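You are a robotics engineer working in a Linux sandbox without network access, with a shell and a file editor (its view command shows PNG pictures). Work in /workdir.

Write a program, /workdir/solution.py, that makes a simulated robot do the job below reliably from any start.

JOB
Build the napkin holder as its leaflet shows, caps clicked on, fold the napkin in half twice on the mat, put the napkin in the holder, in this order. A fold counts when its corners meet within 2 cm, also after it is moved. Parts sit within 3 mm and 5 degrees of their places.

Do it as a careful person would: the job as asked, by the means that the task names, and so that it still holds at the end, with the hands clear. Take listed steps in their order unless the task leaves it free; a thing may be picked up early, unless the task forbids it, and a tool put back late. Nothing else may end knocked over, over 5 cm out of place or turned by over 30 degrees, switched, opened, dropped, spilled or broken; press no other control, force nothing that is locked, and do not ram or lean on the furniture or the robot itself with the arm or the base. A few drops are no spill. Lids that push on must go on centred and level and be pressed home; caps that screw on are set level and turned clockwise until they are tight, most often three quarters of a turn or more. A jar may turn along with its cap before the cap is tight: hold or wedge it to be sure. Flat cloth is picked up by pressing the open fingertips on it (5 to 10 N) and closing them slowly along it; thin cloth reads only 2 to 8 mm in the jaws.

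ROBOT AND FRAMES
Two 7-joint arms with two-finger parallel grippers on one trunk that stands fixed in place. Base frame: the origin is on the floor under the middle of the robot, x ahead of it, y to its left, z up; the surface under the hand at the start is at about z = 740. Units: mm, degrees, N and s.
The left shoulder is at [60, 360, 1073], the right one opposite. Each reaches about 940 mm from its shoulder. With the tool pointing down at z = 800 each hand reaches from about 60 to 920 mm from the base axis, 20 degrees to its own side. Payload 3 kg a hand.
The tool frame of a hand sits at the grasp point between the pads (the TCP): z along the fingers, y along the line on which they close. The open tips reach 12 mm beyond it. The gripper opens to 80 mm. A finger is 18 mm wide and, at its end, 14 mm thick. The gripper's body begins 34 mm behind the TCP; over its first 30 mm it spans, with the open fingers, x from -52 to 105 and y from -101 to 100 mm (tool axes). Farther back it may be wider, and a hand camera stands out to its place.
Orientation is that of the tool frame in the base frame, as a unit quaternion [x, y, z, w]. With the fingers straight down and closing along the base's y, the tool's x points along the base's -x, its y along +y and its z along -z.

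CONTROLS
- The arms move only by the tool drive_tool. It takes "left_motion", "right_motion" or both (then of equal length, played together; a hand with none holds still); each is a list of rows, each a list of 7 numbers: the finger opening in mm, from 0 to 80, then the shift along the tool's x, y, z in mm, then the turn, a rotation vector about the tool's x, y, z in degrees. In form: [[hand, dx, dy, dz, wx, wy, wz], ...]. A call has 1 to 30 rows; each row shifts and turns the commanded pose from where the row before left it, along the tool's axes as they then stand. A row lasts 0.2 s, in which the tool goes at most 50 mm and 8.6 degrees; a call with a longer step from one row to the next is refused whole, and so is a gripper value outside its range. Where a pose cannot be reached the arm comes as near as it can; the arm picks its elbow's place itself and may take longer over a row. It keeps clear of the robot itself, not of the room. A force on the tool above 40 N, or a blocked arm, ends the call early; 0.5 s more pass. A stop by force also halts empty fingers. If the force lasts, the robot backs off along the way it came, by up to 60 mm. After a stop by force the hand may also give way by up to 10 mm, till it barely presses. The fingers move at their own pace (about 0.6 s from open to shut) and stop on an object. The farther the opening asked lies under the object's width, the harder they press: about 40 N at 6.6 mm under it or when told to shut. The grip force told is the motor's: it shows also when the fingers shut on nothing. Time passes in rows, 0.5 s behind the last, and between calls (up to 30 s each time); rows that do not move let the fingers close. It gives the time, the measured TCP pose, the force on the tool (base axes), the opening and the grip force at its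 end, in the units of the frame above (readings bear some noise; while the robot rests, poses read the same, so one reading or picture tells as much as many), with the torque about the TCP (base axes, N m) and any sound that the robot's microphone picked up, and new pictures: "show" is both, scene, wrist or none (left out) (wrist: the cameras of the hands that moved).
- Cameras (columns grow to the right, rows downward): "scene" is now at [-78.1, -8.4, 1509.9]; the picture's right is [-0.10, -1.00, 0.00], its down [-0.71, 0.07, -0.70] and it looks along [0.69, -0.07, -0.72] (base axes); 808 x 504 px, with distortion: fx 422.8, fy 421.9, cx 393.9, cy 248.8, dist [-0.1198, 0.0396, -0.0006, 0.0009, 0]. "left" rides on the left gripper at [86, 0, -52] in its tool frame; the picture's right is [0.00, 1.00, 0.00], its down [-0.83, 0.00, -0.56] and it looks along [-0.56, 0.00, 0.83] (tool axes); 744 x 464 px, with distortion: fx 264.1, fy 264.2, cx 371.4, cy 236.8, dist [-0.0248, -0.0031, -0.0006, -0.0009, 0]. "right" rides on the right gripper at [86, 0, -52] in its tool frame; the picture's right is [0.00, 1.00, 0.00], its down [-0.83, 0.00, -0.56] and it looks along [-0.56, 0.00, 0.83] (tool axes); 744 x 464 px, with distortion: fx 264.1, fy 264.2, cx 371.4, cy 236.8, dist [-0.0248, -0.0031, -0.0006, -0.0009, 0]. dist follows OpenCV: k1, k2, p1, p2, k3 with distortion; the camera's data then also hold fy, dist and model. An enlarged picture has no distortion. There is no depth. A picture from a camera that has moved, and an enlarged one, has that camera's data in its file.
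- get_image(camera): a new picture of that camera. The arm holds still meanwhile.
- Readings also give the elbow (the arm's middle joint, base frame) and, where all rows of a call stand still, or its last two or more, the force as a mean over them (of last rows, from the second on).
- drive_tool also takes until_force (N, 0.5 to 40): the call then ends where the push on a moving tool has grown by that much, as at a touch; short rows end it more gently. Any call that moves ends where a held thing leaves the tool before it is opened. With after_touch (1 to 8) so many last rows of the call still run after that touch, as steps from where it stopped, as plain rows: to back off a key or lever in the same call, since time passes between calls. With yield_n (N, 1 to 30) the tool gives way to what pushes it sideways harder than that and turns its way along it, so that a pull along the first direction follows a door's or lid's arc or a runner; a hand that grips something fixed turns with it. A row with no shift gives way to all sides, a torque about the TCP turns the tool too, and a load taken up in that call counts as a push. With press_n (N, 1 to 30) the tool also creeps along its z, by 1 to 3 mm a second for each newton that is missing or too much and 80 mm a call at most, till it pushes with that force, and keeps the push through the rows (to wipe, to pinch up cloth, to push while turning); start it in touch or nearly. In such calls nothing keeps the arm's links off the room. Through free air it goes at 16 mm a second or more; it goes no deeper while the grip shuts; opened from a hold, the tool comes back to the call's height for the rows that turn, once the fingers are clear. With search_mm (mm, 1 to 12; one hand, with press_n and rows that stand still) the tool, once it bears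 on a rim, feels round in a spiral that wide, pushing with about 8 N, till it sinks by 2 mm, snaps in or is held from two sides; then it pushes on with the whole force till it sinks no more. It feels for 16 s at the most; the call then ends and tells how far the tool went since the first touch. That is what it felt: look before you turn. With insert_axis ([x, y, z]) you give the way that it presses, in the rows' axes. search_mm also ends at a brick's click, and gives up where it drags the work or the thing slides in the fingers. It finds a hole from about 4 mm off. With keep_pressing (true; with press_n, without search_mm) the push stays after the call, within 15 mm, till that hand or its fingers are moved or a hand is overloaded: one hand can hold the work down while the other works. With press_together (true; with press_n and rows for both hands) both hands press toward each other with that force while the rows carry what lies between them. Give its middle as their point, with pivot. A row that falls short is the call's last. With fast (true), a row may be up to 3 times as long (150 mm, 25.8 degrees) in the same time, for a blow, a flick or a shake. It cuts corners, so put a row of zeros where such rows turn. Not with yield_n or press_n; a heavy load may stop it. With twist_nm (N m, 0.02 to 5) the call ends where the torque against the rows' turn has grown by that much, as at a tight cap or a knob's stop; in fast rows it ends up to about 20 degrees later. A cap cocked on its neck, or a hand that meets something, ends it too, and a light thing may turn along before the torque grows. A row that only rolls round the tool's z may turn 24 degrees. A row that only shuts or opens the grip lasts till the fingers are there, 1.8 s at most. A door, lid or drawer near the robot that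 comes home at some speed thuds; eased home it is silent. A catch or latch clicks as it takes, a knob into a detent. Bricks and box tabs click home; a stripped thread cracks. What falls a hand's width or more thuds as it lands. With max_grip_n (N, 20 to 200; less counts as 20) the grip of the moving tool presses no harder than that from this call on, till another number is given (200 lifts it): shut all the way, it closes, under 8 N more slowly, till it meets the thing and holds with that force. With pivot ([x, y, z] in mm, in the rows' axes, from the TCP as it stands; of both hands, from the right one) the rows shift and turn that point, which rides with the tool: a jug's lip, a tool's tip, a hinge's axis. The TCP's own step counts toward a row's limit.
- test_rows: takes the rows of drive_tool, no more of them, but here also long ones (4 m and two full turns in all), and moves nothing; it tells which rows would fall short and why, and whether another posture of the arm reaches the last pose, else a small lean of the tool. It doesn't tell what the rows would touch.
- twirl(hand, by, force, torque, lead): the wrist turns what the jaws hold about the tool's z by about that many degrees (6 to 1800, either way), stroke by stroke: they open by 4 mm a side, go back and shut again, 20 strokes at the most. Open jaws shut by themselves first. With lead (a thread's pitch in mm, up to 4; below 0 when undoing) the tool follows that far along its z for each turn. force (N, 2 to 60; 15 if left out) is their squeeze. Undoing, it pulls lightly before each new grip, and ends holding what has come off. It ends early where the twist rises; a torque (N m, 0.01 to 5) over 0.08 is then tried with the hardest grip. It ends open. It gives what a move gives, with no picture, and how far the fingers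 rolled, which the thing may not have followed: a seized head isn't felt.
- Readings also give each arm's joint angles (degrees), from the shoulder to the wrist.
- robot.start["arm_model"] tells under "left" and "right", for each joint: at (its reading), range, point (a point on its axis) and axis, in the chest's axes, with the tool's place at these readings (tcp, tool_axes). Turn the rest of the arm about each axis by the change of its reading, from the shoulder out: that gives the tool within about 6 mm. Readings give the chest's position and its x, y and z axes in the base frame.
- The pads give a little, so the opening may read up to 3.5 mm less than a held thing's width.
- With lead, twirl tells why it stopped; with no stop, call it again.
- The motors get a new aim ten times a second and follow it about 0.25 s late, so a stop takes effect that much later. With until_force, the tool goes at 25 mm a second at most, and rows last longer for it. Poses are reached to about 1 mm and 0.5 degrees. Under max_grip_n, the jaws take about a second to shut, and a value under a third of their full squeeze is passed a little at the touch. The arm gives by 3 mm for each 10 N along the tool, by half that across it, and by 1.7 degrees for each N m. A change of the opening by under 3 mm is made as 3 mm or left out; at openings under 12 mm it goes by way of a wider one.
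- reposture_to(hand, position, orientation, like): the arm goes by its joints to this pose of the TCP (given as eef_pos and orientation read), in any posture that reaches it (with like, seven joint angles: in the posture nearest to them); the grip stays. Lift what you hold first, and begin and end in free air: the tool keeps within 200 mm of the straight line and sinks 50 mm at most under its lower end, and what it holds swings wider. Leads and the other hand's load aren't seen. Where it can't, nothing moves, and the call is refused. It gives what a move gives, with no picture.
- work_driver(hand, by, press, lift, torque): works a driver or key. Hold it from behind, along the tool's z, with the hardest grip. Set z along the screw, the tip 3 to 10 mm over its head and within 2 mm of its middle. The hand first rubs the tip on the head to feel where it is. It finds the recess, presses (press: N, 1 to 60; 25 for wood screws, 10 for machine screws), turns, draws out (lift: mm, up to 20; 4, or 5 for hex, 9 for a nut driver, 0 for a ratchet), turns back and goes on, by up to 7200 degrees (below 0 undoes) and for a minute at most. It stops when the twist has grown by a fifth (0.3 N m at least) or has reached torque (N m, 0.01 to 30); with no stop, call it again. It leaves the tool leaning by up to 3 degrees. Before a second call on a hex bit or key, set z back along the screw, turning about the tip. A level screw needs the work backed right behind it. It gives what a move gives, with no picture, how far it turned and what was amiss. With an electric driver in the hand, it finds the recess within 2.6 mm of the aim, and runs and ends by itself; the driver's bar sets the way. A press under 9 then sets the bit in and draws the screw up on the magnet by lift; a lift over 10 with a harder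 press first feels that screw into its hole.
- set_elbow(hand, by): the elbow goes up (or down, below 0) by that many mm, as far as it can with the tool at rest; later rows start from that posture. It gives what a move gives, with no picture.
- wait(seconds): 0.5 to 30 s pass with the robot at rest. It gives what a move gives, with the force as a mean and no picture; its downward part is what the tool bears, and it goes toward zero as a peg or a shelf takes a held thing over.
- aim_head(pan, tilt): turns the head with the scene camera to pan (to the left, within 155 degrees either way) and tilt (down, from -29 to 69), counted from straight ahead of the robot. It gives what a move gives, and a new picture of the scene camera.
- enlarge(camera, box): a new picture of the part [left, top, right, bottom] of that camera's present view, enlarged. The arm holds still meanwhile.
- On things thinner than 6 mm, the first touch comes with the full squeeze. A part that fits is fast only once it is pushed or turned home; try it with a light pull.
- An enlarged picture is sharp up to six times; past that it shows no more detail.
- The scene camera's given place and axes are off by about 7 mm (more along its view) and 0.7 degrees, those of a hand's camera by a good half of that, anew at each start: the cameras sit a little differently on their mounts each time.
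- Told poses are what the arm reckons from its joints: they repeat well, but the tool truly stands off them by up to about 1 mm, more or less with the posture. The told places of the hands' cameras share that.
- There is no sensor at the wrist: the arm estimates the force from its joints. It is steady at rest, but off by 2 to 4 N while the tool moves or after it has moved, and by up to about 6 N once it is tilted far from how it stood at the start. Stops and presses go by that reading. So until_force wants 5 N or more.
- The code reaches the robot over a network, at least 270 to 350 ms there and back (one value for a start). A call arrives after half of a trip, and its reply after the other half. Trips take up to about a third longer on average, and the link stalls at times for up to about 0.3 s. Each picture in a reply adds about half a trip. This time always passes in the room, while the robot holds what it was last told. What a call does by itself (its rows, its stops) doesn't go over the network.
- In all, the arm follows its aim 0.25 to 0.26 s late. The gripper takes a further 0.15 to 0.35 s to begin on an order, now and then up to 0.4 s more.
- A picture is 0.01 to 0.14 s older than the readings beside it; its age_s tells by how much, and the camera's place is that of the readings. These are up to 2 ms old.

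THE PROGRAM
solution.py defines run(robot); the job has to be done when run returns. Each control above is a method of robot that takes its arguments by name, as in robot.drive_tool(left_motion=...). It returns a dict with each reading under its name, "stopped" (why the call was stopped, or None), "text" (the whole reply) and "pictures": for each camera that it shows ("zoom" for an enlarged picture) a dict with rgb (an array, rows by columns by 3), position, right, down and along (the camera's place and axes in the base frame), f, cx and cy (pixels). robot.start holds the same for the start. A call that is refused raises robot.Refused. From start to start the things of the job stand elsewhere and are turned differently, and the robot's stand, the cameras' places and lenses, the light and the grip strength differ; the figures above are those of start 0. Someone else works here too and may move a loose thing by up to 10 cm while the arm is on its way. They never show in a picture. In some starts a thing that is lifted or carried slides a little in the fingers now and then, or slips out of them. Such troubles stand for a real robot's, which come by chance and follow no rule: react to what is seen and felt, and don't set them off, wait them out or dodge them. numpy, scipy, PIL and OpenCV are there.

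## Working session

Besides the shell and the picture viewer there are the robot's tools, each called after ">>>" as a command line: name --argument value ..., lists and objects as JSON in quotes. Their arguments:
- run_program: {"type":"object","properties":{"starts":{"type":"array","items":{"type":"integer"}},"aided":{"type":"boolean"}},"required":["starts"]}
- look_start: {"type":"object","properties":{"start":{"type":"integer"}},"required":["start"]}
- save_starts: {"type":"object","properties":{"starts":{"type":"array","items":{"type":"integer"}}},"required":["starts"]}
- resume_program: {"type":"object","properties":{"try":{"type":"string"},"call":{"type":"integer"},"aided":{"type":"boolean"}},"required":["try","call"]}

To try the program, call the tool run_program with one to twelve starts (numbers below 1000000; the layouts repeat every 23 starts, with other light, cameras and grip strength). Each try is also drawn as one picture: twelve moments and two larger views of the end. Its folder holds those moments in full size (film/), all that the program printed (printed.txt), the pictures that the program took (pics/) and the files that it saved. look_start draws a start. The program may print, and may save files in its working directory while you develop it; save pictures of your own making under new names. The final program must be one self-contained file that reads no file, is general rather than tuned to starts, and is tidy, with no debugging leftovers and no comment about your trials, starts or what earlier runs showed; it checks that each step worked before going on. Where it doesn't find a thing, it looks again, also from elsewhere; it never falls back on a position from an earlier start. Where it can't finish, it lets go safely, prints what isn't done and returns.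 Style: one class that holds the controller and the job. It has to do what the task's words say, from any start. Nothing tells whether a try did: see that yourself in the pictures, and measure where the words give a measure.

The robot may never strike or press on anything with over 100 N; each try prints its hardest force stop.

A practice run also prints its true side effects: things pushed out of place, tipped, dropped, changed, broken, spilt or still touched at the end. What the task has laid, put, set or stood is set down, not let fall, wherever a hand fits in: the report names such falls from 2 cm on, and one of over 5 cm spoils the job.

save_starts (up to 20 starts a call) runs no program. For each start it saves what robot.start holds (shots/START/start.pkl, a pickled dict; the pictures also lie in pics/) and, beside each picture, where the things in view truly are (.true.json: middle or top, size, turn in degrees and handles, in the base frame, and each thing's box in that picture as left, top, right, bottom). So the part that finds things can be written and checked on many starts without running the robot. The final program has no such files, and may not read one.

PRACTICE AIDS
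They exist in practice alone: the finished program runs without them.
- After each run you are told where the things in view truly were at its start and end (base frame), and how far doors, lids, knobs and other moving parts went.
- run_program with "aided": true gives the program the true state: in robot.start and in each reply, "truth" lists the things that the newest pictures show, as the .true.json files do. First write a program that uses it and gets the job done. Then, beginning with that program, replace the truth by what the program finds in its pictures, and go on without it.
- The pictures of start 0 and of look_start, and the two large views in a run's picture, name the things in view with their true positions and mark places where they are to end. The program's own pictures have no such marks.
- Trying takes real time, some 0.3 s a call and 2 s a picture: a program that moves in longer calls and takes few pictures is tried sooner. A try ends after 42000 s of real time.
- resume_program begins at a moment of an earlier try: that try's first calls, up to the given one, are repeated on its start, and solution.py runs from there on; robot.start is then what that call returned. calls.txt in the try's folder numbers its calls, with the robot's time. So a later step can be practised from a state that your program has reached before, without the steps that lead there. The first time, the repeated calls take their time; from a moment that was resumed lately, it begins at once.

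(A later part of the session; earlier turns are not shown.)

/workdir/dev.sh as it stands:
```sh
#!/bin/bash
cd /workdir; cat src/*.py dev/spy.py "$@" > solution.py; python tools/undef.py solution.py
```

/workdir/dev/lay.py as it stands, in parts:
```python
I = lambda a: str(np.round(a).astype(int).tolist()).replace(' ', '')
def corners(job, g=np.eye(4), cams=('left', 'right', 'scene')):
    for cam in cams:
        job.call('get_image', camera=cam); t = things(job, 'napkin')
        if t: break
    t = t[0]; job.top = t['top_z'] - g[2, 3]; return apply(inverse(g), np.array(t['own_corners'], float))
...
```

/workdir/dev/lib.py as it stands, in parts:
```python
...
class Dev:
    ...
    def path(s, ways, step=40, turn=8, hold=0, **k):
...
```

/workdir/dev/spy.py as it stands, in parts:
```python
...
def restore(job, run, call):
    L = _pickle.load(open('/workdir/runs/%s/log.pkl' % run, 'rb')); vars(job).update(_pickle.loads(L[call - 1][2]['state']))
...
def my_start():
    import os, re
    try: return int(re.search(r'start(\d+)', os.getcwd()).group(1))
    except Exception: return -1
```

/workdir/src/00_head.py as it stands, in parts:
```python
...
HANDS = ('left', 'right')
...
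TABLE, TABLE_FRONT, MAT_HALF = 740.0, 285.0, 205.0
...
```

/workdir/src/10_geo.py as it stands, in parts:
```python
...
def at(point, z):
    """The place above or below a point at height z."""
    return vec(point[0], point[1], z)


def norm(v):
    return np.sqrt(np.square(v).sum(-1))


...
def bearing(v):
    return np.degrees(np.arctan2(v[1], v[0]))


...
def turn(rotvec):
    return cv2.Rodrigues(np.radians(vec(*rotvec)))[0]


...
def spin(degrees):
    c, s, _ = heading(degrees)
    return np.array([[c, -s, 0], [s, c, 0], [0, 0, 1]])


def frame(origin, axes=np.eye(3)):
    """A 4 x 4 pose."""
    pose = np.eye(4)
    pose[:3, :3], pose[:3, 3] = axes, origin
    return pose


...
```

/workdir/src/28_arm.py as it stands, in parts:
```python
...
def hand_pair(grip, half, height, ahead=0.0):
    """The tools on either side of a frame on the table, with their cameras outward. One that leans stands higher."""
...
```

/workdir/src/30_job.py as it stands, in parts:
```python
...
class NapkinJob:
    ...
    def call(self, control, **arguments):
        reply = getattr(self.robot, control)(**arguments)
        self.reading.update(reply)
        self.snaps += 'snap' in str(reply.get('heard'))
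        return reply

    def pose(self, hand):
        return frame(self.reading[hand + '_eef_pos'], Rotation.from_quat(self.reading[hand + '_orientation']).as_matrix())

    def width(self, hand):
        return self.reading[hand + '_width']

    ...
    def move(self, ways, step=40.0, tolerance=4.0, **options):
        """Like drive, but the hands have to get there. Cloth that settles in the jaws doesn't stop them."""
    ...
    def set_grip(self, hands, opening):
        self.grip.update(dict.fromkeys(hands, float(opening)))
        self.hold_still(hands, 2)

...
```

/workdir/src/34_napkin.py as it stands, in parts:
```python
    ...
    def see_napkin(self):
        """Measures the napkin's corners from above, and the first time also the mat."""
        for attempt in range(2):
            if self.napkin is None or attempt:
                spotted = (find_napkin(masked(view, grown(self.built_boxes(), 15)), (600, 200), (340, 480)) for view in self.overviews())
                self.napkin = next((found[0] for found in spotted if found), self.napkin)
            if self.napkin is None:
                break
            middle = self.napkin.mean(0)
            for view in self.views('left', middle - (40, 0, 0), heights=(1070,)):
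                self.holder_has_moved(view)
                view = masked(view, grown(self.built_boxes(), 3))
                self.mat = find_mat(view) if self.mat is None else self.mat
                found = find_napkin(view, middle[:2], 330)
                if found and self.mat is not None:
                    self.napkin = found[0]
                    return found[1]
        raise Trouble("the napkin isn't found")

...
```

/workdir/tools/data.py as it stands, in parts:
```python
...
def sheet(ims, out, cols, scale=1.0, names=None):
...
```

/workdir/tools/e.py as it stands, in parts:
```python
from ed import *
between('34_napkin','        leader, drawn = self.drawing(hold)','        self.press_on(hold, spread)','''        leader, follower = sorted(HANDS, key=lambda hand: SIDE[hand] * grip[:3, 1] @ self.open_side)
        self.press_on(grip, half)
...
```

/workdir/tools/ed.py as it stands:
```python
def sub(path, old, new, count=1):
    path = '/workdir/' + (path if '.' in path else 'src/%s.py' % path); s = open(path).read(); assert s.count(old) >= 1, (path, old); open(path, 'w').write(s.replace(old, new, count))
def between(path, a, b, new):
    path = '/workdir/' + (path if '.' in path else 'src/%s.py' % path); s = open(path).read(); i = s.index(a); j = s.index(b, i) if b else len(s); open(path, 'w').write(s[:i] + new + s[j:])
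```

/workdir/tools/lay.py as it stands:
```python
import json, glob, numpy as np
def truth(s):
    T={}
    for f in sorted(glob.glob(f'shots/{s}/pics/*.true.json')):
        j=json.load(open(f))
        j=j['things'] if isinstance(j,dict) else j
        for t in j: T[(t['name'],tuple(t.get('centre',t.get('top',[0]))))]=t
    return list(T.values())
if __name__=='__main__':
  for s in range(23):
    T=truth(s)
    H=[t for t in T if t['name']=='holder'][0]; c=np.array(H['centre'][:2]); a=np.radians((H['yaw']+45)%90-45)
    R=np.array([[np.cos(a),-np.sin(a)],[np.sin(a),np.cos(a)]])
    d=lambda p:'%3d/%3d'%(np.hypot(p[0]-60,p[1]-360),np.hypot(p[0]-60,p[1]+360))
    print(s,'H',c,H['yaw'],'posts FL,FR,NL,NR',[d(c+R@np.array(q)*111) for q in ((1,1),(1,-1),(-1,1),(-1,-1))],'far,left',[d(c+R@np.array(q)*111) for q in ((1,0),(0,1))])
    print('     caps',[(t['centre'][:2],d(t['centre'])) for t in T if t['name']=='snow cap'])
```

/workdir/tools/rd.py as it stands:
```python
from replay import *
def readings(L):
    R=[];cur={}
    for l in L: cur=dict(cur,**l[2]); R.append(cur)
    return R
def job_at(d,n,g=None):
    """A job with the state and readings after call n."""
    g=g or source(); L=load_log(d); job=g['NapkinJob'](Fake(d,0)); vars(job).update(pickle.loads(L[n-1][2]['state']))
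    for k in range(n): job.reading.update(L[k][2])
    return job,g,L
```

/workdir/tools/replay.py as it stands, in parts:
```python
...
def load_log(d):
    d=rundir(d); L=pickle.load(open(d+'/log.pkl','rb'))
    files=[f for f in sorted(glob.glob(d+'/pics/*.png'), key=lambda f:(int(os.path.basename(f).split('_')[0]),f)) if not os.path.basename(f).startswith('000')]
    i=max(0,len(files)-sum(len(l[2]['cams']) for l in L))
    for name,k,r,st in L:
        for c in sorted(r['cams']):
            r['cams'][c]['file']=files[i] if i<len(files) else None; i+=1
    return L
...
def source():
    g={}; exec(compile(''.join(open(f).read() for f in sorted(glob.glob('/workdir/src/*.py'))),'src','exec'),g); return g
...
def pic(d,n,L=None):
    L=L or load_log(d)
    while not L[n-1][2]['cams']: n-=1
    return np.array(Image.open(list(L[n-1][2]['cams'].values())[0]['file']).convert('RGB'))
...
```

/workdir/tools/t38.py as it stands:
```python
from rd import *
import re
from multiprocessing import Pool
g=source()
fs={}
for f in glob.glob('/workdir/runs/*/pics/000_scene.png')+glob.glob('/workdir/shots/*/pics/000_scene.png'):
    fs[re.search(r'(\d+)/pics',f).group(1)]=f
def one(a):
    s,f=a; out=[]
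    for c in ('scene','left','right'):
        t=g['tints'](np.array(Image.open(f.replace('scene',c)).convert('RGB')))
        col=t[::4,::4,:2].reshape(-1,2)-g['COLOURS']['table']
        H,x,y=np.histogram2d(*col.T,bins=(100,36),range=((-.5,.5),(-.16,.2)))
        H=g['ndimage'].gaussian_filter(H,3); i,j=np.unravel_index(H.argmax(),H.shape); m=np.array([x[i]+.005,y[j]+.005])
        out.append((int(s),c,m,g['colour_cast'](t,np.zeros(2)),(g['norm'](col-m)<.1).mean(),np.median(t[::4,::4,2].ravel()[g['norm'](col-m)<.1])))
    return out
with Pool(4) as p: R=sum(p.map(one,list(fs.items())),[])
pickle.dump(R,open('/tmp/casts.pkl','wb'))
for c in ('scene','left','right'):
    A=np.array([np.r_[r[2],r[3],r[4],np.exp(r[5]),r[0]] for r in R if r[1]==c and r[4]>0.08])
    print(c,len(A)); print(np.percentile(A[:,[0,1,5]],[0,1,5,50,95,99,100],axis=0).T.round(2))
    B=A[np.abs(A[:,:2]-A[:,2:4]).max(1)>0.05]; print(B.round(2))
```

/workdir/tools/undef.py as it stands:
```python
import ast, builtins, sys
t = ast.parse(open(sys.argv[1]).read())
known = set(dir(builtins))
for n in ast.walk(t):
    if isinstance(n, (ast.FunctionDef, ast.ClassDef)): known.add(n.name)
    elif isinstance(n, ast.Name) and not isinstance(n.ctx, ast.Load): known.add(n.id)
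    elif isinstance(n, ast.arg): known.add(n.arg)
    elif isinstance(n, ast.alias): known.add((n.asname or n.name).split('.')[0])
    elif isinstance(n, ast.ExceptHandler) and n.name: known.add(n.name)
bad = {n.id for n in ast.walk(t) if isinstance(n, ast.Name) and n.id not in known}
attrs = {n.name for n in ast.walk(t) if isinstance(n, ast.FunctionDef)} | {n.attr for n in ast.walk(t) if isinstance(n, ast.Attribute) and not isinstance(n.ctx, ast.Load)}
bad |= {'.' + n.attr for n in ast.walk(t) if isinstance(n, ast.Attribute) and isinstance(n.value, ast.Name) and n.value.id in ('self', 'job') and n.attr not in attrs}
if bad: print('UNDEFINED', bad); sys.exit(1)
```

```bash
cd /workdir/tools; python3 -c "
import numpy as np; np.set_printoptions(suppress=True,linewidth=200); exec(open('t38.py').read())"; cat > t39.py <<'E'
from rd import *
g=source(); bad=0; tot=0; diffs=[]
for d in sorted(glob.glob('/workdir/runs/25[03]_*')+glob.glob('/workdir/runs/249_*')):
    L=load_log(d)
    for c in ('scene','left','right'):
        n=next(i for i,l in enumerate(L,1) if l[0]=='get_image' and l[1]['camera']==c)
        t=g['tints'](pic(d,n,L)); c0=g['colour_cast'](t,np.zeros(2)); old=pickle.loads(L[n][2]['state'])['cast'][c]; diffs.append(np.abs(c0-old).max())
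        for e in ((.4,0),(-.3,0),(.33,.09),(.33,-.09),(-.25,.09),(-.25,-.09),(0,.13),(0,-.13)):
            u=t.copy(); u[...,:2]+=np.float32(e-c0); r=g['colour_cast'](u,np.zeros(2)); tot+=1
            if np.abs(r-e).max()>0.03: bad+=1; print(d[-8:],c,e,r.round(2))
print(bad,tot,np.sort(diffs)[-4:].round(3))
E
python3 t39.py | tail -20
```

```text
scene 147
[[ -0.14  -0.12  -0.09   0.03   0.14   0.19   0.34]
 [ -0.08  -0.05  -0.04   0.     0.05   0.06   0.08]
 [ 97.99  98.34 101.14 116.65 135.48 146.11 156.97]]
[]
left 147
[[ -0.14  -0.1   -0.06   0.04   0.16   0.19   0.21]
 [ -0.06  -0.06  -0.06  -0.01   0.05   0.07   0.12]
 [ 59.54  94.75 101.34 118.47 137.07 152.53 153.87]]
[]
right 147
[[ -0.14  -0.13  -0.07   0.03   0.15   0.2    0.22]
 [ -0.08  -0.06  -0.05  -0.01   0.03   0.05   0.05]
 [ 88.1   91.59  99.25 115.47 130.93 146.29 147.95]]
[]
start465 left (0, 0.13) [ 0.02 -0.03]
start465 right (0, 0.13) [0.02 0.  ]
start488 right (0, 0.13) [ 0.02 -0.01]
start492 left (0, 0.13) [0.01 0.  ]
tart2003 right (0, 0.13) [ 0.01 -0.01]
5 864 [0.   0.   0.   0.34]
```

```bash
cd /workdir/tools; python3 - <<'E'
from ed import *
sub('34_napkin', """            if self.napkin is None:
                break
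            middle = self.napkin.mean(0)
""", """            middle = self.holder[:3, 3] + (100, 360, 0) if self.napkin is None else self.napkin.mean(0)
""")
sub('34_napkin', '''"""Measures the napkin's corners from above, and the first time also the mat."""''', '''"""Measures the napkin's corners from above, and the first time also the mat.
        If the head doesn't see it, the hand looks beside the holder."""''')
E
cd ..; for s in 2003 2023 2013; do echo $s; grep -B3 -A1 "take_crease>clamp" runs/253_start$s/spy.txt | grep -v "^--" | head -15| tail -10 | cut -c1-130; done
```

```text
2003
#174 take_crease>fit_to_edges camera=right
#175 clamp>move_pair  l [572.2, 233.9, 762.7] w32.8 F[-1, 1, 1] r [524.3, 104.6, 762.8] w32.8 F[0, 0, 0]
#176 clamp>move_pair  l [571.7, 234.5, 758.0] w32.8 F[-1, 0, -1] r [524.2, 105.5, 758.5] w32.8 F[0, -2, 2]
#177 take_crease>clamp  l [573.4, 234.0, 761.9] w4.3 F[2, -2, 9] r [525.1, 105.2, 758.4] w4.0 F[0, -1, 2]
#178 clamp>move_pair  l [570.8, 233.2, 772.4] w4.0 F[1, 0, -2] r [524.4, 104.3, 776.2] w4.0 F[0, -2, -1]
#199 take_crease>fit_to_edges camera=right
#200 clamp>move_pair  l [574.2, 232.9, 762.8] w33.1 F[-2, 0, 0] r [524.5, 104.4, 762.6] w33.1 F[1, -2, 0]
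#201 clamp>move_pair  l [574.5, 232.8, 757.5] w33.1 F[-1, -1, 1] r [523.5, 103.9, 757.6] w33.1 F[0, -1, 2]
#202 take_crease>clamp  l [575.3, 232.2, 760.0] w4.3 F[0, 1, 4] r [523.8, 103.8, 757.9] w2.2 F[0, 0, -1]
#203 clamp>move_pair  l [574.0, 232.7, 773.7] w4.3 F[-1, 0, -2] r [524.5, 104.4, 776.0] w2.2 F[2, -1, -1]
2023
#151 take_crease>fit_to_edges camera=right
#152 clamp>move_pair  l [573.4, 387.1, 763.2] w32.8 F[0, 0, -1] r [524.3, 256.6, 761.7] w32.9 F[1, -1, -1]
#153 clamp>move_pair  l [574.0, 387.1, 757.7] w32.8 F[0, 0, 0] r [524.3, 256.3, 758.7] w32.9 F[1, 0, -2]
#154 take_crease>clamp  l [574.7, 387.8, 759.1] w4.1 F[0, 0, 4] r [524.2, 256.5, 758.9] w2.2 F[2, 1, -1]
#155 clamp>move_pair  l [573.6, 387.1, 774.4] w4.1 F[-1, 0, -1] r [524.7, 257.4, 775.4] w2.2 F[1, 0, 0]
#175 take_crease>fit_to_edges camera=right
#176 clamp>move_pair  l [572.8, 391.4, 763.0] w33.2 F[0, 0, 1] r [523.2, 259.6, 763.7] w30.2 F[1, 0, 0]
#177 clamp>move_pair  l [572.8, 391.2, 758.2] w33.2 F[1, 1, 1] r [523.0, 258.9, 758.2] w30.2 F[1, 1, 1]
#178 take_crease>clamp  l [572.6, 391.1, 758.3] w2.2 F[1, 0, 1] r [523.5, 259.2, 758.7] w3.9 F[2, 2, 2]
#179 clamp>set_grip  l [572.6, 391.2, 758.3] w32.3 F[1, 1, 0] r [522.7, 259.0, 757.8] w31.9 F[0, -1, 1]
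2013
#142 take_crease>fit_to_edges camera=right
#143 clamp>move_pair  l [522.9, 107.3, 763.2] w32.5 F[1, 0, 1] r [524.9, -34.7, 763.2] w32.9 F[1, 0, 1]
#144 clamp>move_pair  l [522.6, 107.0, 758.5] w32.5 F[0, 0, 0] r [524.4, -33.6, 758.3] w32.9 F[2, 1, 1]
#145 take_crease>clamp  l [524.0, 106.2, 761.5] w5.2 F[-1, 1, 8] r [524.2, -33.7, 758.8] w4.2 F[2, 0, 2]
#146 clamp>move_pair  l [522.1, 106.8, 771.9] w3.1 F[-1, 0, 1] r [525.0, -34.1, 774.6] w3.8 F[1, 0, 0]
#149 clamp>set_grip  l [523.4, 106.6, 765.1] w32.2 F[1, 1, 0] r [524.0, -34.6, 761.4] w31.8 F[0, 0, -1]
#150 clamp>move_pair  l [522.1, 107.1, 759.5] w32.2 F[2, 0, 0] r [524.7, -34.7, 762.8] w32.2 F[1, 0, -2]
#151 clamp>move_pair  l [522.9, 107.0, 758.1] w32.2 F[1, 0, 1] r [524.6, -33.7, 758.3] w32.2 F[0, 0, 0]
#152 take_crease>clamp  l [523.7, 106.4, 760.0] w4.2 F[0, 1, 6] r [524.3, -33.7, 758.8] w11.2 F[0, 0, 1]
#153 clamp>set_grip  l [523.8, 106.4, 761.0] w32.2 F[1, 0, -1] r [524.2, -33.8, 758.3] w32.2 F[0, 1, 0]
```

```bash
cd /workdir; cat > dev/u5.py <<'E'
CASES = {2013: ('253', 142, (522.7, 107.1), (524.6, -34.0), 10), 2023: ('253', 151, (573.8, 387.1), (524.3, 256.4), 10),
         2003: ('253', 199, (574.4, 232.8), (524.0, 104.1), 10), 498: ('250', 314, (533.9, 373.5), (512.4, 235.5), 11)}
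def main(job):
    s = my_start(); run, call, l, r, depth = CASES[s]
    restore(job, '%s_start%d' % (run, s), call); job.bumps = []
    l, r = at(l, TABLE), at(r, TABLE); grip = frame((l + r) / 2, spin(bearing(l - r) - 90)); half = norm(l - r) / 2
    grip = grip @ frame((DEPTH - depth, 0, 0))
    job.set_grip(HANDS, OPEN); out = []
    def shot():
        if SHOTS: job.call('enlarge', camera='left', box=[272, 265, 472, 415])
    def pair(height, ahead=0, roll=ROLL):
        return {h: [frame(p[:3, 3], turn(-roll * grip[:3, 1]) @ p[:3, :3])] for h, p in hand_pair(grip, half, height, ahead).items()}
    job.move(pair(26), step=8); shot(); job.move(pair(HEIGHT), step=4); shot()
    ws = [*range(OPEN - STEP, 11, -STEP), 2, 2, 2]; before = [OPEN, OPEN] + ws
    rows = {h: [[w] + (job.pose(h)[:3, :3].T @ grip[:3, 0] * SHIFT * (a - b) / 2).tolist() + [0, 0, 0] for w, a, b in zip(ws, before, before[1:])] for h in HANDS}
    if SHOTS > 1:
        for k in range(len(ws)):
            job.call('drive_tool', **{h + '_motion': rows[h][k:k + 1] for h in HANDS})
            if k < len(ws) - 2: shot()
    else:
        job.call('drive_tool', **{h + '_motion': rows[h] for h in HANDS}); shot()
    job.grip = dict.fromkeys(HANDS, 2.0)
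    W = lambda: ' '.join('w%.1f F%d z%.0f' % (job.width(h), job.reading[h + '_contact_force'][2], job.pose(h)[2, 3] - TABLE) for h in HANDS)
    out.append(W()); job.move(pair(36, SHIFT * OPEN / 2, 0), step=8); shot(); out.append(W())
    job.move(pair(205, SHIFT * OPEN / 2, 0), step=15); Z = corners(job, grip)
    print(*out, 'hang', I(Z[:, 2]), I(Z[:, 1]), sep=' | ')
E
echo "OPEN, DEPTH, HEIGHT, ROLL, SHIFT, STEP, SHOTS = 32, 10, 18, 0, 0, 6, 2" > dev/p.py; ./dev.sh dev/u5.py dev/lay.py dev/p.py
```

```text
(no output)
```

>>> resume_program --try "runs/253_start2013" --call 142 --aided true

```text
start 2013: the program ran to its end; ended at 340 s after 20 calls; force stops 0; side effects: plaid napkin is still touched; picture: runs/255_start2013/film.png
truly, at the start (base frame, mm): holder middle [615.0, -285.0, 768.0], turned 86.0 degrees; snowflake panel middle [530.0, -481.0, 764.0], turned -18.0 degrees; lettered panel middle [519.0, -516.0, 764.0], turned -18.0 degrees; snowflake panel middle [509.0, -550.0, 764.0], turned -18.0 degrees; lettered panel middle [498.0, -584.0, 764.0], turned -18.0 degrees; snow cap middle [782.0, -181.0, 750.0], turned -86.0 degrees; snow cap middle [780.0, -228.0, 750.0], turned -61.0 degrees; snow cap middle [799.0, -310.0, 750.0], turned -96.0 degrees; snow cap middle [798.0, -431.0, 750.0], turned 54.0 degrees; napkin middle [750.0, 99.0, 741.0], its own corners [[564.0, 245.0, 741.0], [601.0, -86.0, 741.0], [935.0, -42.0, 741.0], [899.0, 275.0, 741.0]], 98% lying open; mat top [710.0, 60.0, 740.0], turned 90.0 degrees; holder top [615.0, -285.0, 748.0], turned -94.0 degrees; panel rest middle [514.0, -533.0, 748.0], turned -108.0 degrees; long snowflake arm middle [585.0, -672.0, 746.0], turned -3.0 degrees
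truly, at the end (base frame, mm): holder middle [615.0, -285.0, 768.0], turned 86.0 degrees; snowflake panel middle [530.0, -481.0, 764.0], turned -18.0 degrees; lettered panel middle [519.0, -516.0, 764.0], turned -18.0 degrees; snowflake panel middle [509.0, -550.0, 764.0], turned -18.0 degrees; lettered panel middle [498.0, -584.0, 764.0], turned -18.0 degrees; snow cap middle [782.0, -181.0, 750.0], turned -86.0 degrees; snow cap middle [780.0, -228.0, 750.0], turned -61.0 degrees; snow cap middle [799.0, -310.0, 750.0], turned -96.0 degrees; snow cap middle [798.0, -431.0, 750.0], turned 54.0 degrees; napkin middle [525.0, 33.0, 853.0], its own corners [[523.0, 111.0, 773.0], [520.0, 110.0, 771.0], [521.0, 109.0, 769.0], [524.0, 106.0, 771.0]], 4% lying open; mat top [710.0, 60.0, 740.0], turned 90.0 degrees; holder top [615.0, -285.0, 748.0], turned -94.0 degrees
w3.8 F8 z22 w4.2 F0 z18 | w3.8 F0 z36 w4.2 F-1 z36 | hang | [33,31,29,31] | [74,73,72,69]
calls 20 time 340
```

```bash
cd /workdir/tools; cat > zs.py <<'E'
from rd import *
d=sorted(glob.glob('/workdir/runs/[0-9]*_start*'),key=lambda p:int(os.path.basename(p).split('_')[0]))[-1]
L=load_log(d); fs=[l[2]['cams']['zoom']['file'] for l in L if 'zoom' in l[2]['cams']]
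ims=[np.array(Image.open(f).convert('RGB')) for f in fs]
sheet(ims,'/workdir/v/a.png',4,0.55,list(range(len(ims))))
E
python3 zs.py
```

```text
(no output)
```

View /workdir/v/a.png

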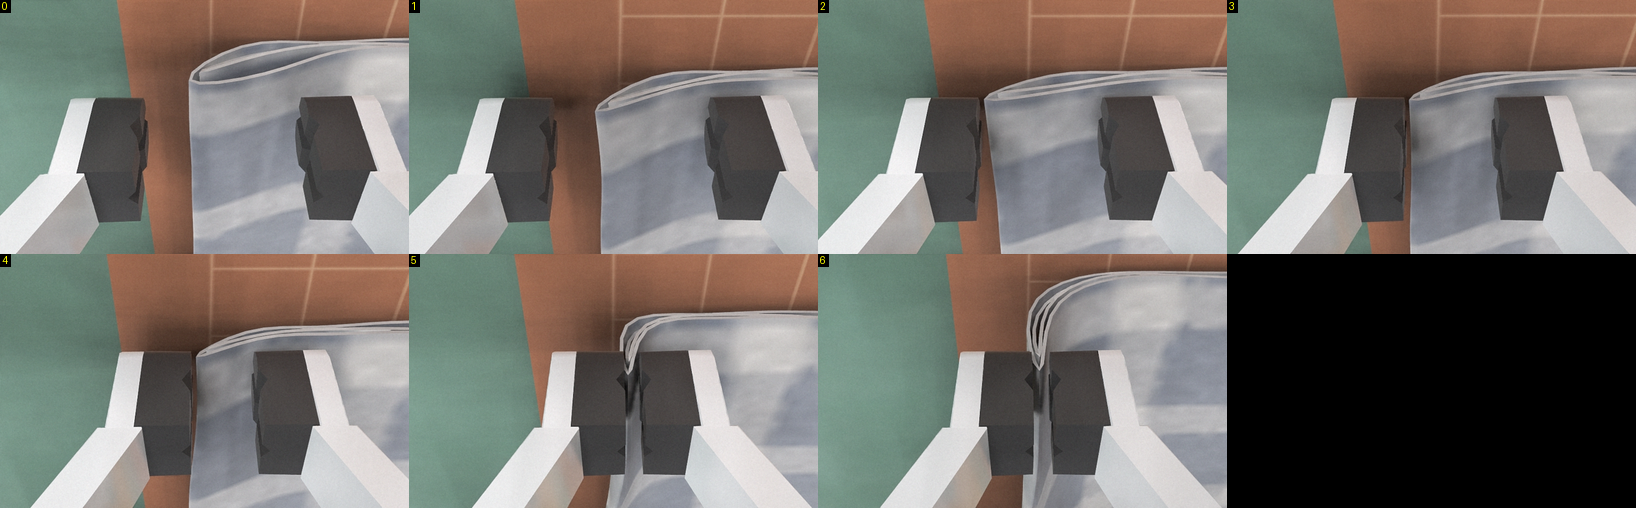

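```bash
cd /workdir; echo "OPEN, DEPTH, HEIGHT, ROLL, SHIFT, STEP, SHOTS = 42, 11, 18, 0, 0, 6, 2" > dev/p.py; ./dev.sh dev/u5.py dev/lay.py dev/p.py
```

```text
(no output)
```

>>> resume_program --try "runs/253_start2013" --call 142 --aided true

```text
start 2013: the program ran to its end; ended at 345 s after 23 calls; force stops 0; side effects: plaid napkin is still touched; picture: runs/256_start2013/film.png
truly, at the start (base frame, mm): holder middle [615.0, -285.0, 768.0], turned 86.0 degrees; snowflake panel middle [530.0, -481.0, 764.0], turned -18.0 degrees; lettered panel middle [519.0, -516.0, 764.0], turned -18.0 degrees; snowflake panel middle [509.0, -550.0, 764.0], turned -18.0 degrees; lettered panel middle [498.0, -584.0, 764.0], turned -18.0 degrees; snow cap middle [782.0, -181.0, 750.0], turned -86.0 degrees; snow cap middle [780.0, -228.0, 750.0], turned -61.0 degrees; snow cap middle [799.0, -310.0, 750.0], turned -96.0 degrees; snow cap middle [798.0, -431.0, 750.0], turned 54.0 degrees; napkin middle [750.0, 99.0, 741.0], its own corners [[564.0, 245.0, 741.0], [601.0, -86.0, 741.0], [935.0, -42.0, 741.0], [899.0, 275.0, 741.0]], 98% lying open; mat top [710.0, 60.0, 740.0], turned 90.0 degrees; holder top [615.0, -285.0, 748.0], turned -94.0 degrees; panel rest middle [514.0, -533.0, 748.0], turned -108.0 degrees; long snowflake arm middle [585.0, -672.0, 746.0], turned -3.0 degrees
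truly, at the end (base frame, mm): holder middle [615.0, -285.0, 768.0], turned 86.0 degrees; snowflake panel middle [530.0, -481.0, 764.0], turned -18.0 degrees; lettered panel middle [519.0, -516.0, 764.0], turned -18.0 degrees; snowflake panel middle [509.0, -550.0, 764.0], turned -18.0 degrees; lettered panel middle [498.0, -584.0, 764.0], turned -18.0 degrees; snow cap middle [782.0, -181.0, 750.0], turned -86.0 degrees; snow cap middle [780.0, -228.0, 750.0], turned -61.0 degrees; snow cap middle [799.0, -310.0, 750.0], turned -96.0 degrees; snow cap middle [798.0, -431.0, 750.0], turned 54.0 degrees; napkin middle [529.0, 31.0, 850.0], its own corners [[533.0, 106.0, 769.0], [530.0, 105.0, 765.0], [531.0, 105.0, 763.0], [533.0, 102.0, 766.0]], 5% lying open; mat top [710.0, 60.0, 740.0], turned 90.0 degrees; holder top [615.0, -285.0, 748.0], turned -94.0 degrees
w5.6 F5 z21 w4.2 F3 z19 | w2.4 F-1 z33 w3.8 F0 z35 | hang | [29,25,24,26] | [71,69,69,66]
calls 23 time 344
```

```bash
cd /workdir/tools; sed -i 's/,4,0.55,/,5,0.45,/' zs.py; python3 zs.py
```

```text
(no output)
```

View /workdir/v/a.png

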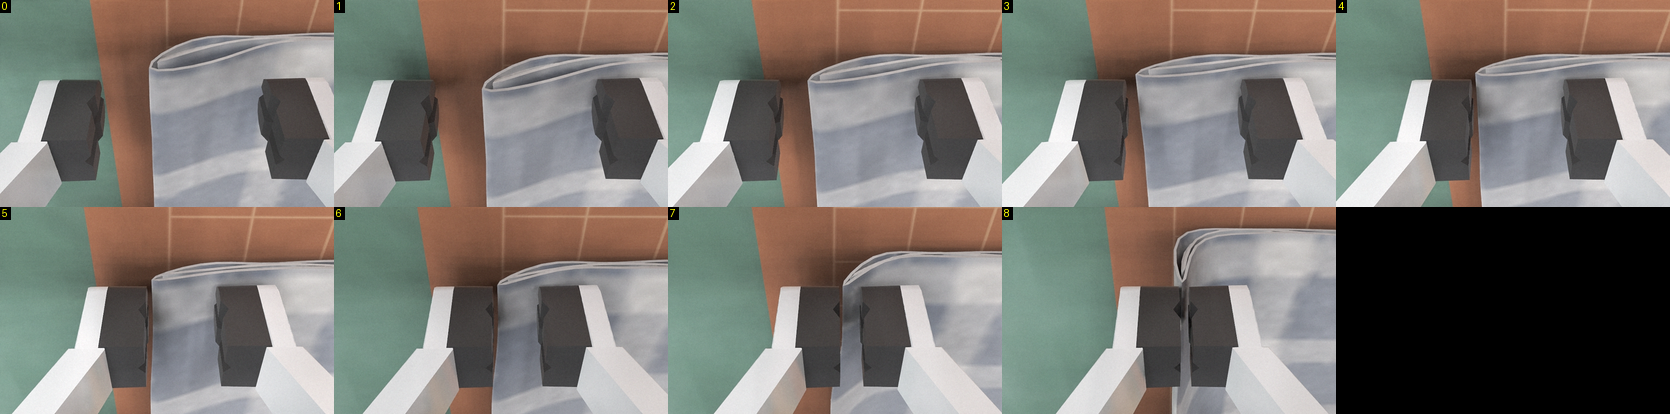

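```bash
cd /workdir; echo "OPEN, DEPTH, HEIGHT, ROLL, SHIFT, STEP, SHOTS = 32, 10, 18, 12, 0, 6, 1" > dev/p.py; ./dev.sh dev/u5.py dev/lay.py dev/p.py
```

```text
(no output)
```

>>> resume_program --try "runs/253_start2013" --call 142 --aided true

```text
start 2013: the program ran to its end; ended at 333 s after 11 calls; force stops 0; side effects: plaid napkin is still touched; picture: runs/257_start2013/film.png
truly, at the start (base frame, mm): holder middle [615.0, -285.0, 768.0], turned 86.0 degrees; snowflake panel middle [530.0, -481.0, 764.0], turned -18.0 degrees; lettered panel middle [519.0, -516.0, 764.0], turned -18.0 degrees; snowflake panel middle [509.0, -550.0, 764.0], turned -18.0 degrees; lettered panel middle [498.0, -584.0, 764.0], turned -18.0 degrees; snow cap middle [782.0, -181.0, 750.0], turned -86.0 degrees; snow cap middle [780.0, -228.0, 750.0], turned -61.0 degrees; snow cap middle [799.0, -310.0, 750.0], turned -96.0 degrees; snow cap middle [798.0, -431.0, 750.0], turned 54.0 degrees; napkin middle [750.0, 99.0, 741.0], its own corners [[564.0, 245.0, 741.0], [601.0, -86.0, 741.0], [935.0, -42.0, 741.0], [899.0, 275.0, 741.0]], 98% lying open; mat top [710.0, 60.0, 740.0], turned 90.0 degrees; holder top [615.0, -285.0, 748.0], turned -94.0 degrees; panel rest middle [514.0, -533.0, 748.0], turned -108.0 degrees; long snowflake arm middle [585.0, -672.0, 746.0], turned -3.0 degrees
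truly, at the end (base frame, mm): holder middle [615.0, -285.0, 768.0], turned 86.0 degrees; snowflake panel middle [530.0, -481.0, 764.0], turned -18.0 degrees; lettered panel middle [519.0, -516.0, 764.0], turned -18.0 degrees; snowflake panel middle [509.0, -550.0, 764.0], turned -18.0 degrees; lettered panel middle [498.0, -584.0, 764.0], turned -18.0 degrees; snow cap middle [782.0, -181.0, 750.0], turned -86.0 degrees; snow cap middle [780.0, -228.0, 750.0], turned -61.0 degrees; snow cap middle [799.0, -310.0, 750.0], turned -96.0 degrees; snow cap middle [798.0, -431.0, 750.0], turned 54.0 degrees; napkin middle [526.0, 34.0, 855.0], its own corners [[529.0, 113.0, 777.0], [524.0, 113.0, 774.0], [525.0, 111.0, 772.0], [527.0, 109.0, 775.0]], 4% lying open; mat top [710.0, 60.0, 740.0], turned 90.0 degrees; holder top [615.0, -285.0, 748.0], turned -94.0 degrees
w4.5 F5 z19 w4.2 F0 z18 | w4.5 F0 z36 w4.2 F0 z36 | hang | [37,34,32,35] | [76,76,74,72]
calls 11 time 332
```

```bash
cd /workdir/tools; python3 zs.py
```

```text
(no output)
```

View /workdir/v/a.png

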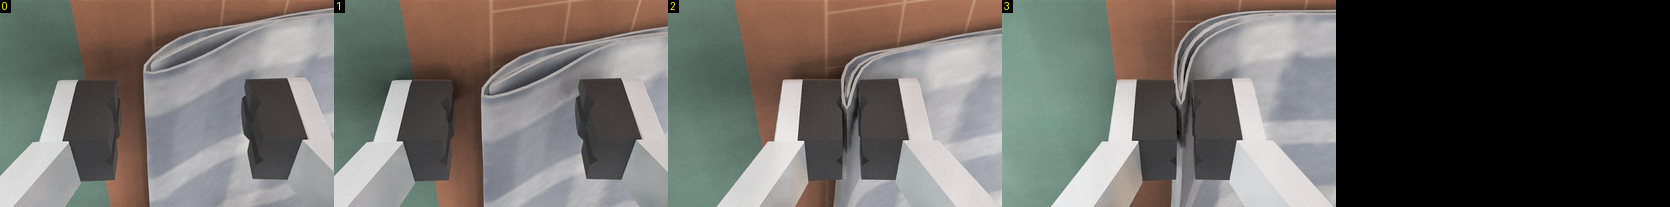

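```bash
cd /workdir; echo "OPEN, DEPTH, HEIGHT, ROLL, SHIFT, STEP, SHOTS = 32, 10, 18, 12, 0, 6, 0" > dev/p.py; ./dev.sh dev/u5.py dev/lay.py dev/p.py
```

```text
(no output)
```

>>> resume_program --try "runs/253_start2023" --call 151 --aided true

```text
start 2023: the program ran to its end; ended at 372 s after 7 calls; force stops 0; side effects: plaid napkin is still touched; picture: runs/258_start2023/film.png
truly, at the start (base frame, mm): holder middle [552.0, 15.0, 768.0], turned -90.0 degrees; snowflake panel middle [624.0, -185.0, 764.0], turned 7.0 degrees; lettered panel middle [628.0, -221.0, 764.0], turned 7.0 degrees; snowflake panel middle [633.0, -256.0, 764.0], turned 7.0 degrees; lettered panel middle [637.0, -292.0, 764.0], turned 7.0 degrees; snow cap middle [754.0, 8.0, 750.0], turned -136.0 degrees; snow cap middle [736.0, -58.0, 750.0], turned 61.0 degrees; snow cap middle [788.0, -140.0, 750.0], turned -112.0 degrees; snow cap middle [807.0, -231.0, 750.0], turned 27.0 degrees; napkin middle [719.0, 405.0, 741.0], its own corners [[491.0, 471.0, 741.0], [652.0, 180.0, 741.0], [943.0, 346.0, 741.0], [791.0, 624.0, 741.0]], 98% lying open; mat top [710.0, 360.0, 740.0], turned 90.0 degrees; holder top [552.0, 15.0, 748.0], turned 90.0 degrees; panel rest middle [630.0, -238.0, 748.0], turned -83.0 degrees; long snowflake arm middle [585.0, -372.0, 746.0], turned -3.0 degrees; long snowflake arm middle [585.0, -438.0, 746.0], turned 1.0 degrees; long snowflake arm middle [735.0, -372.0, 746.0], turned 3.0 degrees
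truly, at the end (base frame, mm): holder middle [552.0, 15.0, 768.0], turned -90.0 degrees; snowflake panel middle [624.0, -185.0, 764.0], turned 7.0 degrees; lettered panel middle [628.0, -221.0, 764.0], turned 7.0 degrees; snowflake panel middle [633.0, -256.0, 764.0], turned 7.0 degrees; lettered panel middle [637.0, -292.0, 764.0], turned 7.0 degrees; snow cap middle [754.0, 8.0, 750.0], turned -136.0 degrees; snow cap middle [736.0, -58.0, 750.0], turned 61.0 degrees; snow cap middle [788.0, -140.0, 750.0], turned -112.0 degrees; snow cap middle [807.0, -231.0, 750.0], turned 27.0 degrees; napkin middle [550.0, 322.0, 856.0], its own corners [[579.0, 396.0, 779.0], [571.0, 397.0, 777.0], [573.0, 399.0, 774.0], [574.0, 394.0, 778.0]], 4% lying open; mat top [710.0, 360.0, 740.0], turned 90.0 degrees; holder top [552.0, 15.0, 748.0], turned 90.0 degrees
w4.6 F1 z19 w2.4 F0 z18 | w4.6 F0 z36 w2.4 F-2 z35 | hang | [39,37,34,38] | [80,79,81,77]
calls 7 time 372
```

>>> resume_program --try "runs/253_start2003" --call 199 --aided true

```text
start 2003: the program ran to its end; ended at 459 s after 7 calls; force stops 0; side effects: plaid napkin is still touched; picture: runs/259_start2003/film.png
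truly, at the start (base frame, mm): holder middle [652.0, -169.0, 768.0], turned -93.0 degrees; snowflake panel middle [558.0, -382.0, 764.0], turned 32.0 degrees; lettered panel middle [577.0, -412.0, 764.0], turned 32.0 degrees; snowflake panel middle [596.0, -442.0, 764.0], turned 32.0 degrees; lettered panel middle [616.0, -473.0, 764.0], turned 32.0 degrees; snow cap middle [818.0, -60.0, 750.0], turned 67.0 degrees; snow cap middle [816.0, -185.0, 750.0], turned -79.0 degrees; snow cap middle [755.0, -360.0, 750.0], turned 159.0 degrees; snow cap middle [797.0, -477.0, 750.0], turned 21.0 degrees; napkin middle [695.0, 201.0, 741.0], its own corners [[529.0, 369.0, 741.0], [525.0, 36.0, 741.0], [861.0, 38.0, 741.0], [864.0, 357.0, 741.0]], 98% lying open; mat top [710.0, 160.0, 740.0], turned 90.0 degrees; holder top [652.0, -169.0, 748.0], turned 87.0 degrees; panel rest middle [587.0, -427.0, 748.0], turned -58.0 degrees; long snowflake arm middle [585.0, -572.0, 746.0], turned -3.0 degrees; long snowflake arm middle [735.0, -572.0, 746.0], turned 3.0 degrees; long snowflake arm middle [585.0, -638.0, 746.0], turned 1.0 degrees
truly, at the end (base frame, mm): holder middle [652.0, -169.0, 768.0], turned -93.0 degrees; snowflake panel middle [558.0, -382.0, 764.0], turned 32.0 degrees; lettered panel middle [577.0, -412.0, 764.0], turned 32.0 degrees; snowflake panel middle [596.0, -442.0, 764.0], turned 32.0 degrees; lettered panel middle [616.0, -473.0, 764.0], turned 32.0 degrees; snow cap middle [818.0, -60.0, 750.0], turned 67.0 degrees; snow cap middle [816.0, -185.0, 750.0], turned -79.0 degrees; snow cap middle [755.0, -360.0, 750.0], turned 159.0 degrees; snow cap middle [797.0, -477.0, 750.0], turned 21.0 degrees; napkin middle [549.0, 172.0, 858.0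], its own corners [[584.0, 245.0, 780.0], [575.0, 245.0, 778.0], [576.0, 246.0, 776.0], [581.0, 244.0, 780.0]], 5% lying open; mat top [710.0, 160.0, 740.0], turned 90.0 degrees; holder top [652.0, -169.0, 748.0], turned 87.0 degrees
w4.7 F0 z18 w4.0 F2 z17 | w4.7 F-1 z36 w4.0 F-1 z36 | hang | [40,38,36,40] | [84,81,82,83]
calls 7 time 458
```

>>> resume_program --try "runs/250_start498" --call 314 --aided true

```text
start 498: the program ran to its end; ended at 723 s after 7 calls; force stops 0; side effects: plaid napkin is still touched; picture: runs/260_start498/film.png
truly, at the start (base frame, mm): holder middle [563.0, 23.0, 768.0], turned -88.0 degrees; snowflake panel middle [621.0, -145.0, 764.0], turned 1.0 degrees; lettered panel middle [622.0, -181.0, 764.0], turned 1.0 degrees; snowflake panel middle [622.0, -217.0, 764.0], turned 1.0 degrees; lettered panel middle [623.0, -253.0, 764.0], turned 1.0 degrees; snow cap middle [749.0, 15.0, 750.0], turned -96.0 degrees; snow cap middle [811.0, 28.0, 750.0], turned -123.0 degrees; snow cap middle [764.0, -142.0, 750.0], turned -39.0 degrees; snow cap middle [761.0, -87.0, 750.0], turned -137.0 degrees; napkin middle [671.0, 390.0, 741.0], its own corners [[451.0, 476.0, 741.0], [582.0, 170.0, 741.0], [889.0, 309.0, 741.0], [762.0, 601.0, 741.0]], 98% lying open; mat top [710.0, 360.0, 740.0], turned 90.0 degrees; holder top [563.0, 23.0, 748.0], turned 92.0 degrees; panel rest middle [622.0, -199.0, 748.0], turned -89.0 degrees; long snowflake arm middle [585.0, -372.0, 746.0], turned -3.0 degrees; long snowflake arm middle [735.0, -372.0, 746.0], turned 3.0 degrees; long snowflake arm middle [585.0, -438.0, 746.0], turned 1.0 degrees
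truly, at the end (base frame, mm): holder middle [559.0, 16.0, 768.0], turned -86.0 degrees; snowflake panel middle [552.0, 126.0, 768.0], turned 4.0 degrees; lettered panel middle [669.0, 24.0, 768.0], turned 94.0 degrees; snowflake panel middle [565.0, -93.0, 768.0], turned 4.0 degrees; lettered panel middle [449.0, 10.0, 768.0], turned 94.0 degrees; snow cap middle [675.0, -87.0, 799.0], turned -70.0 degrees; snow cap middle [661.0, 133.0, 798.0], turned -111.0 degrees; snow cap middle [456.0, -101.0, 798.0], turned -30.0 degrees; snow cap middle [442.0, 119.0, 798.0], turned 144.0 degrees; napkin middle [522.0, 305.0, 856.0], its own corners [[546.0, 381.0, 779.0], [533.0, 382.0, 775.0], [536.0, 383.0, 774.0], [537.0, 381.0, 777.0]], 5% lying open; mat top [710.0, 360.0, 740.0], turned 90.0 degrees; holder top [559.0, 16.0, 748.0], turned 94.0 degrees
w4.9 F-1 z18 w3.9 F2 z17 | w4.9 F1 z36 w3.9 F0 z36 | hang | [39,35,34,38] | [80,78,79,78]
calls 7 time 722
```

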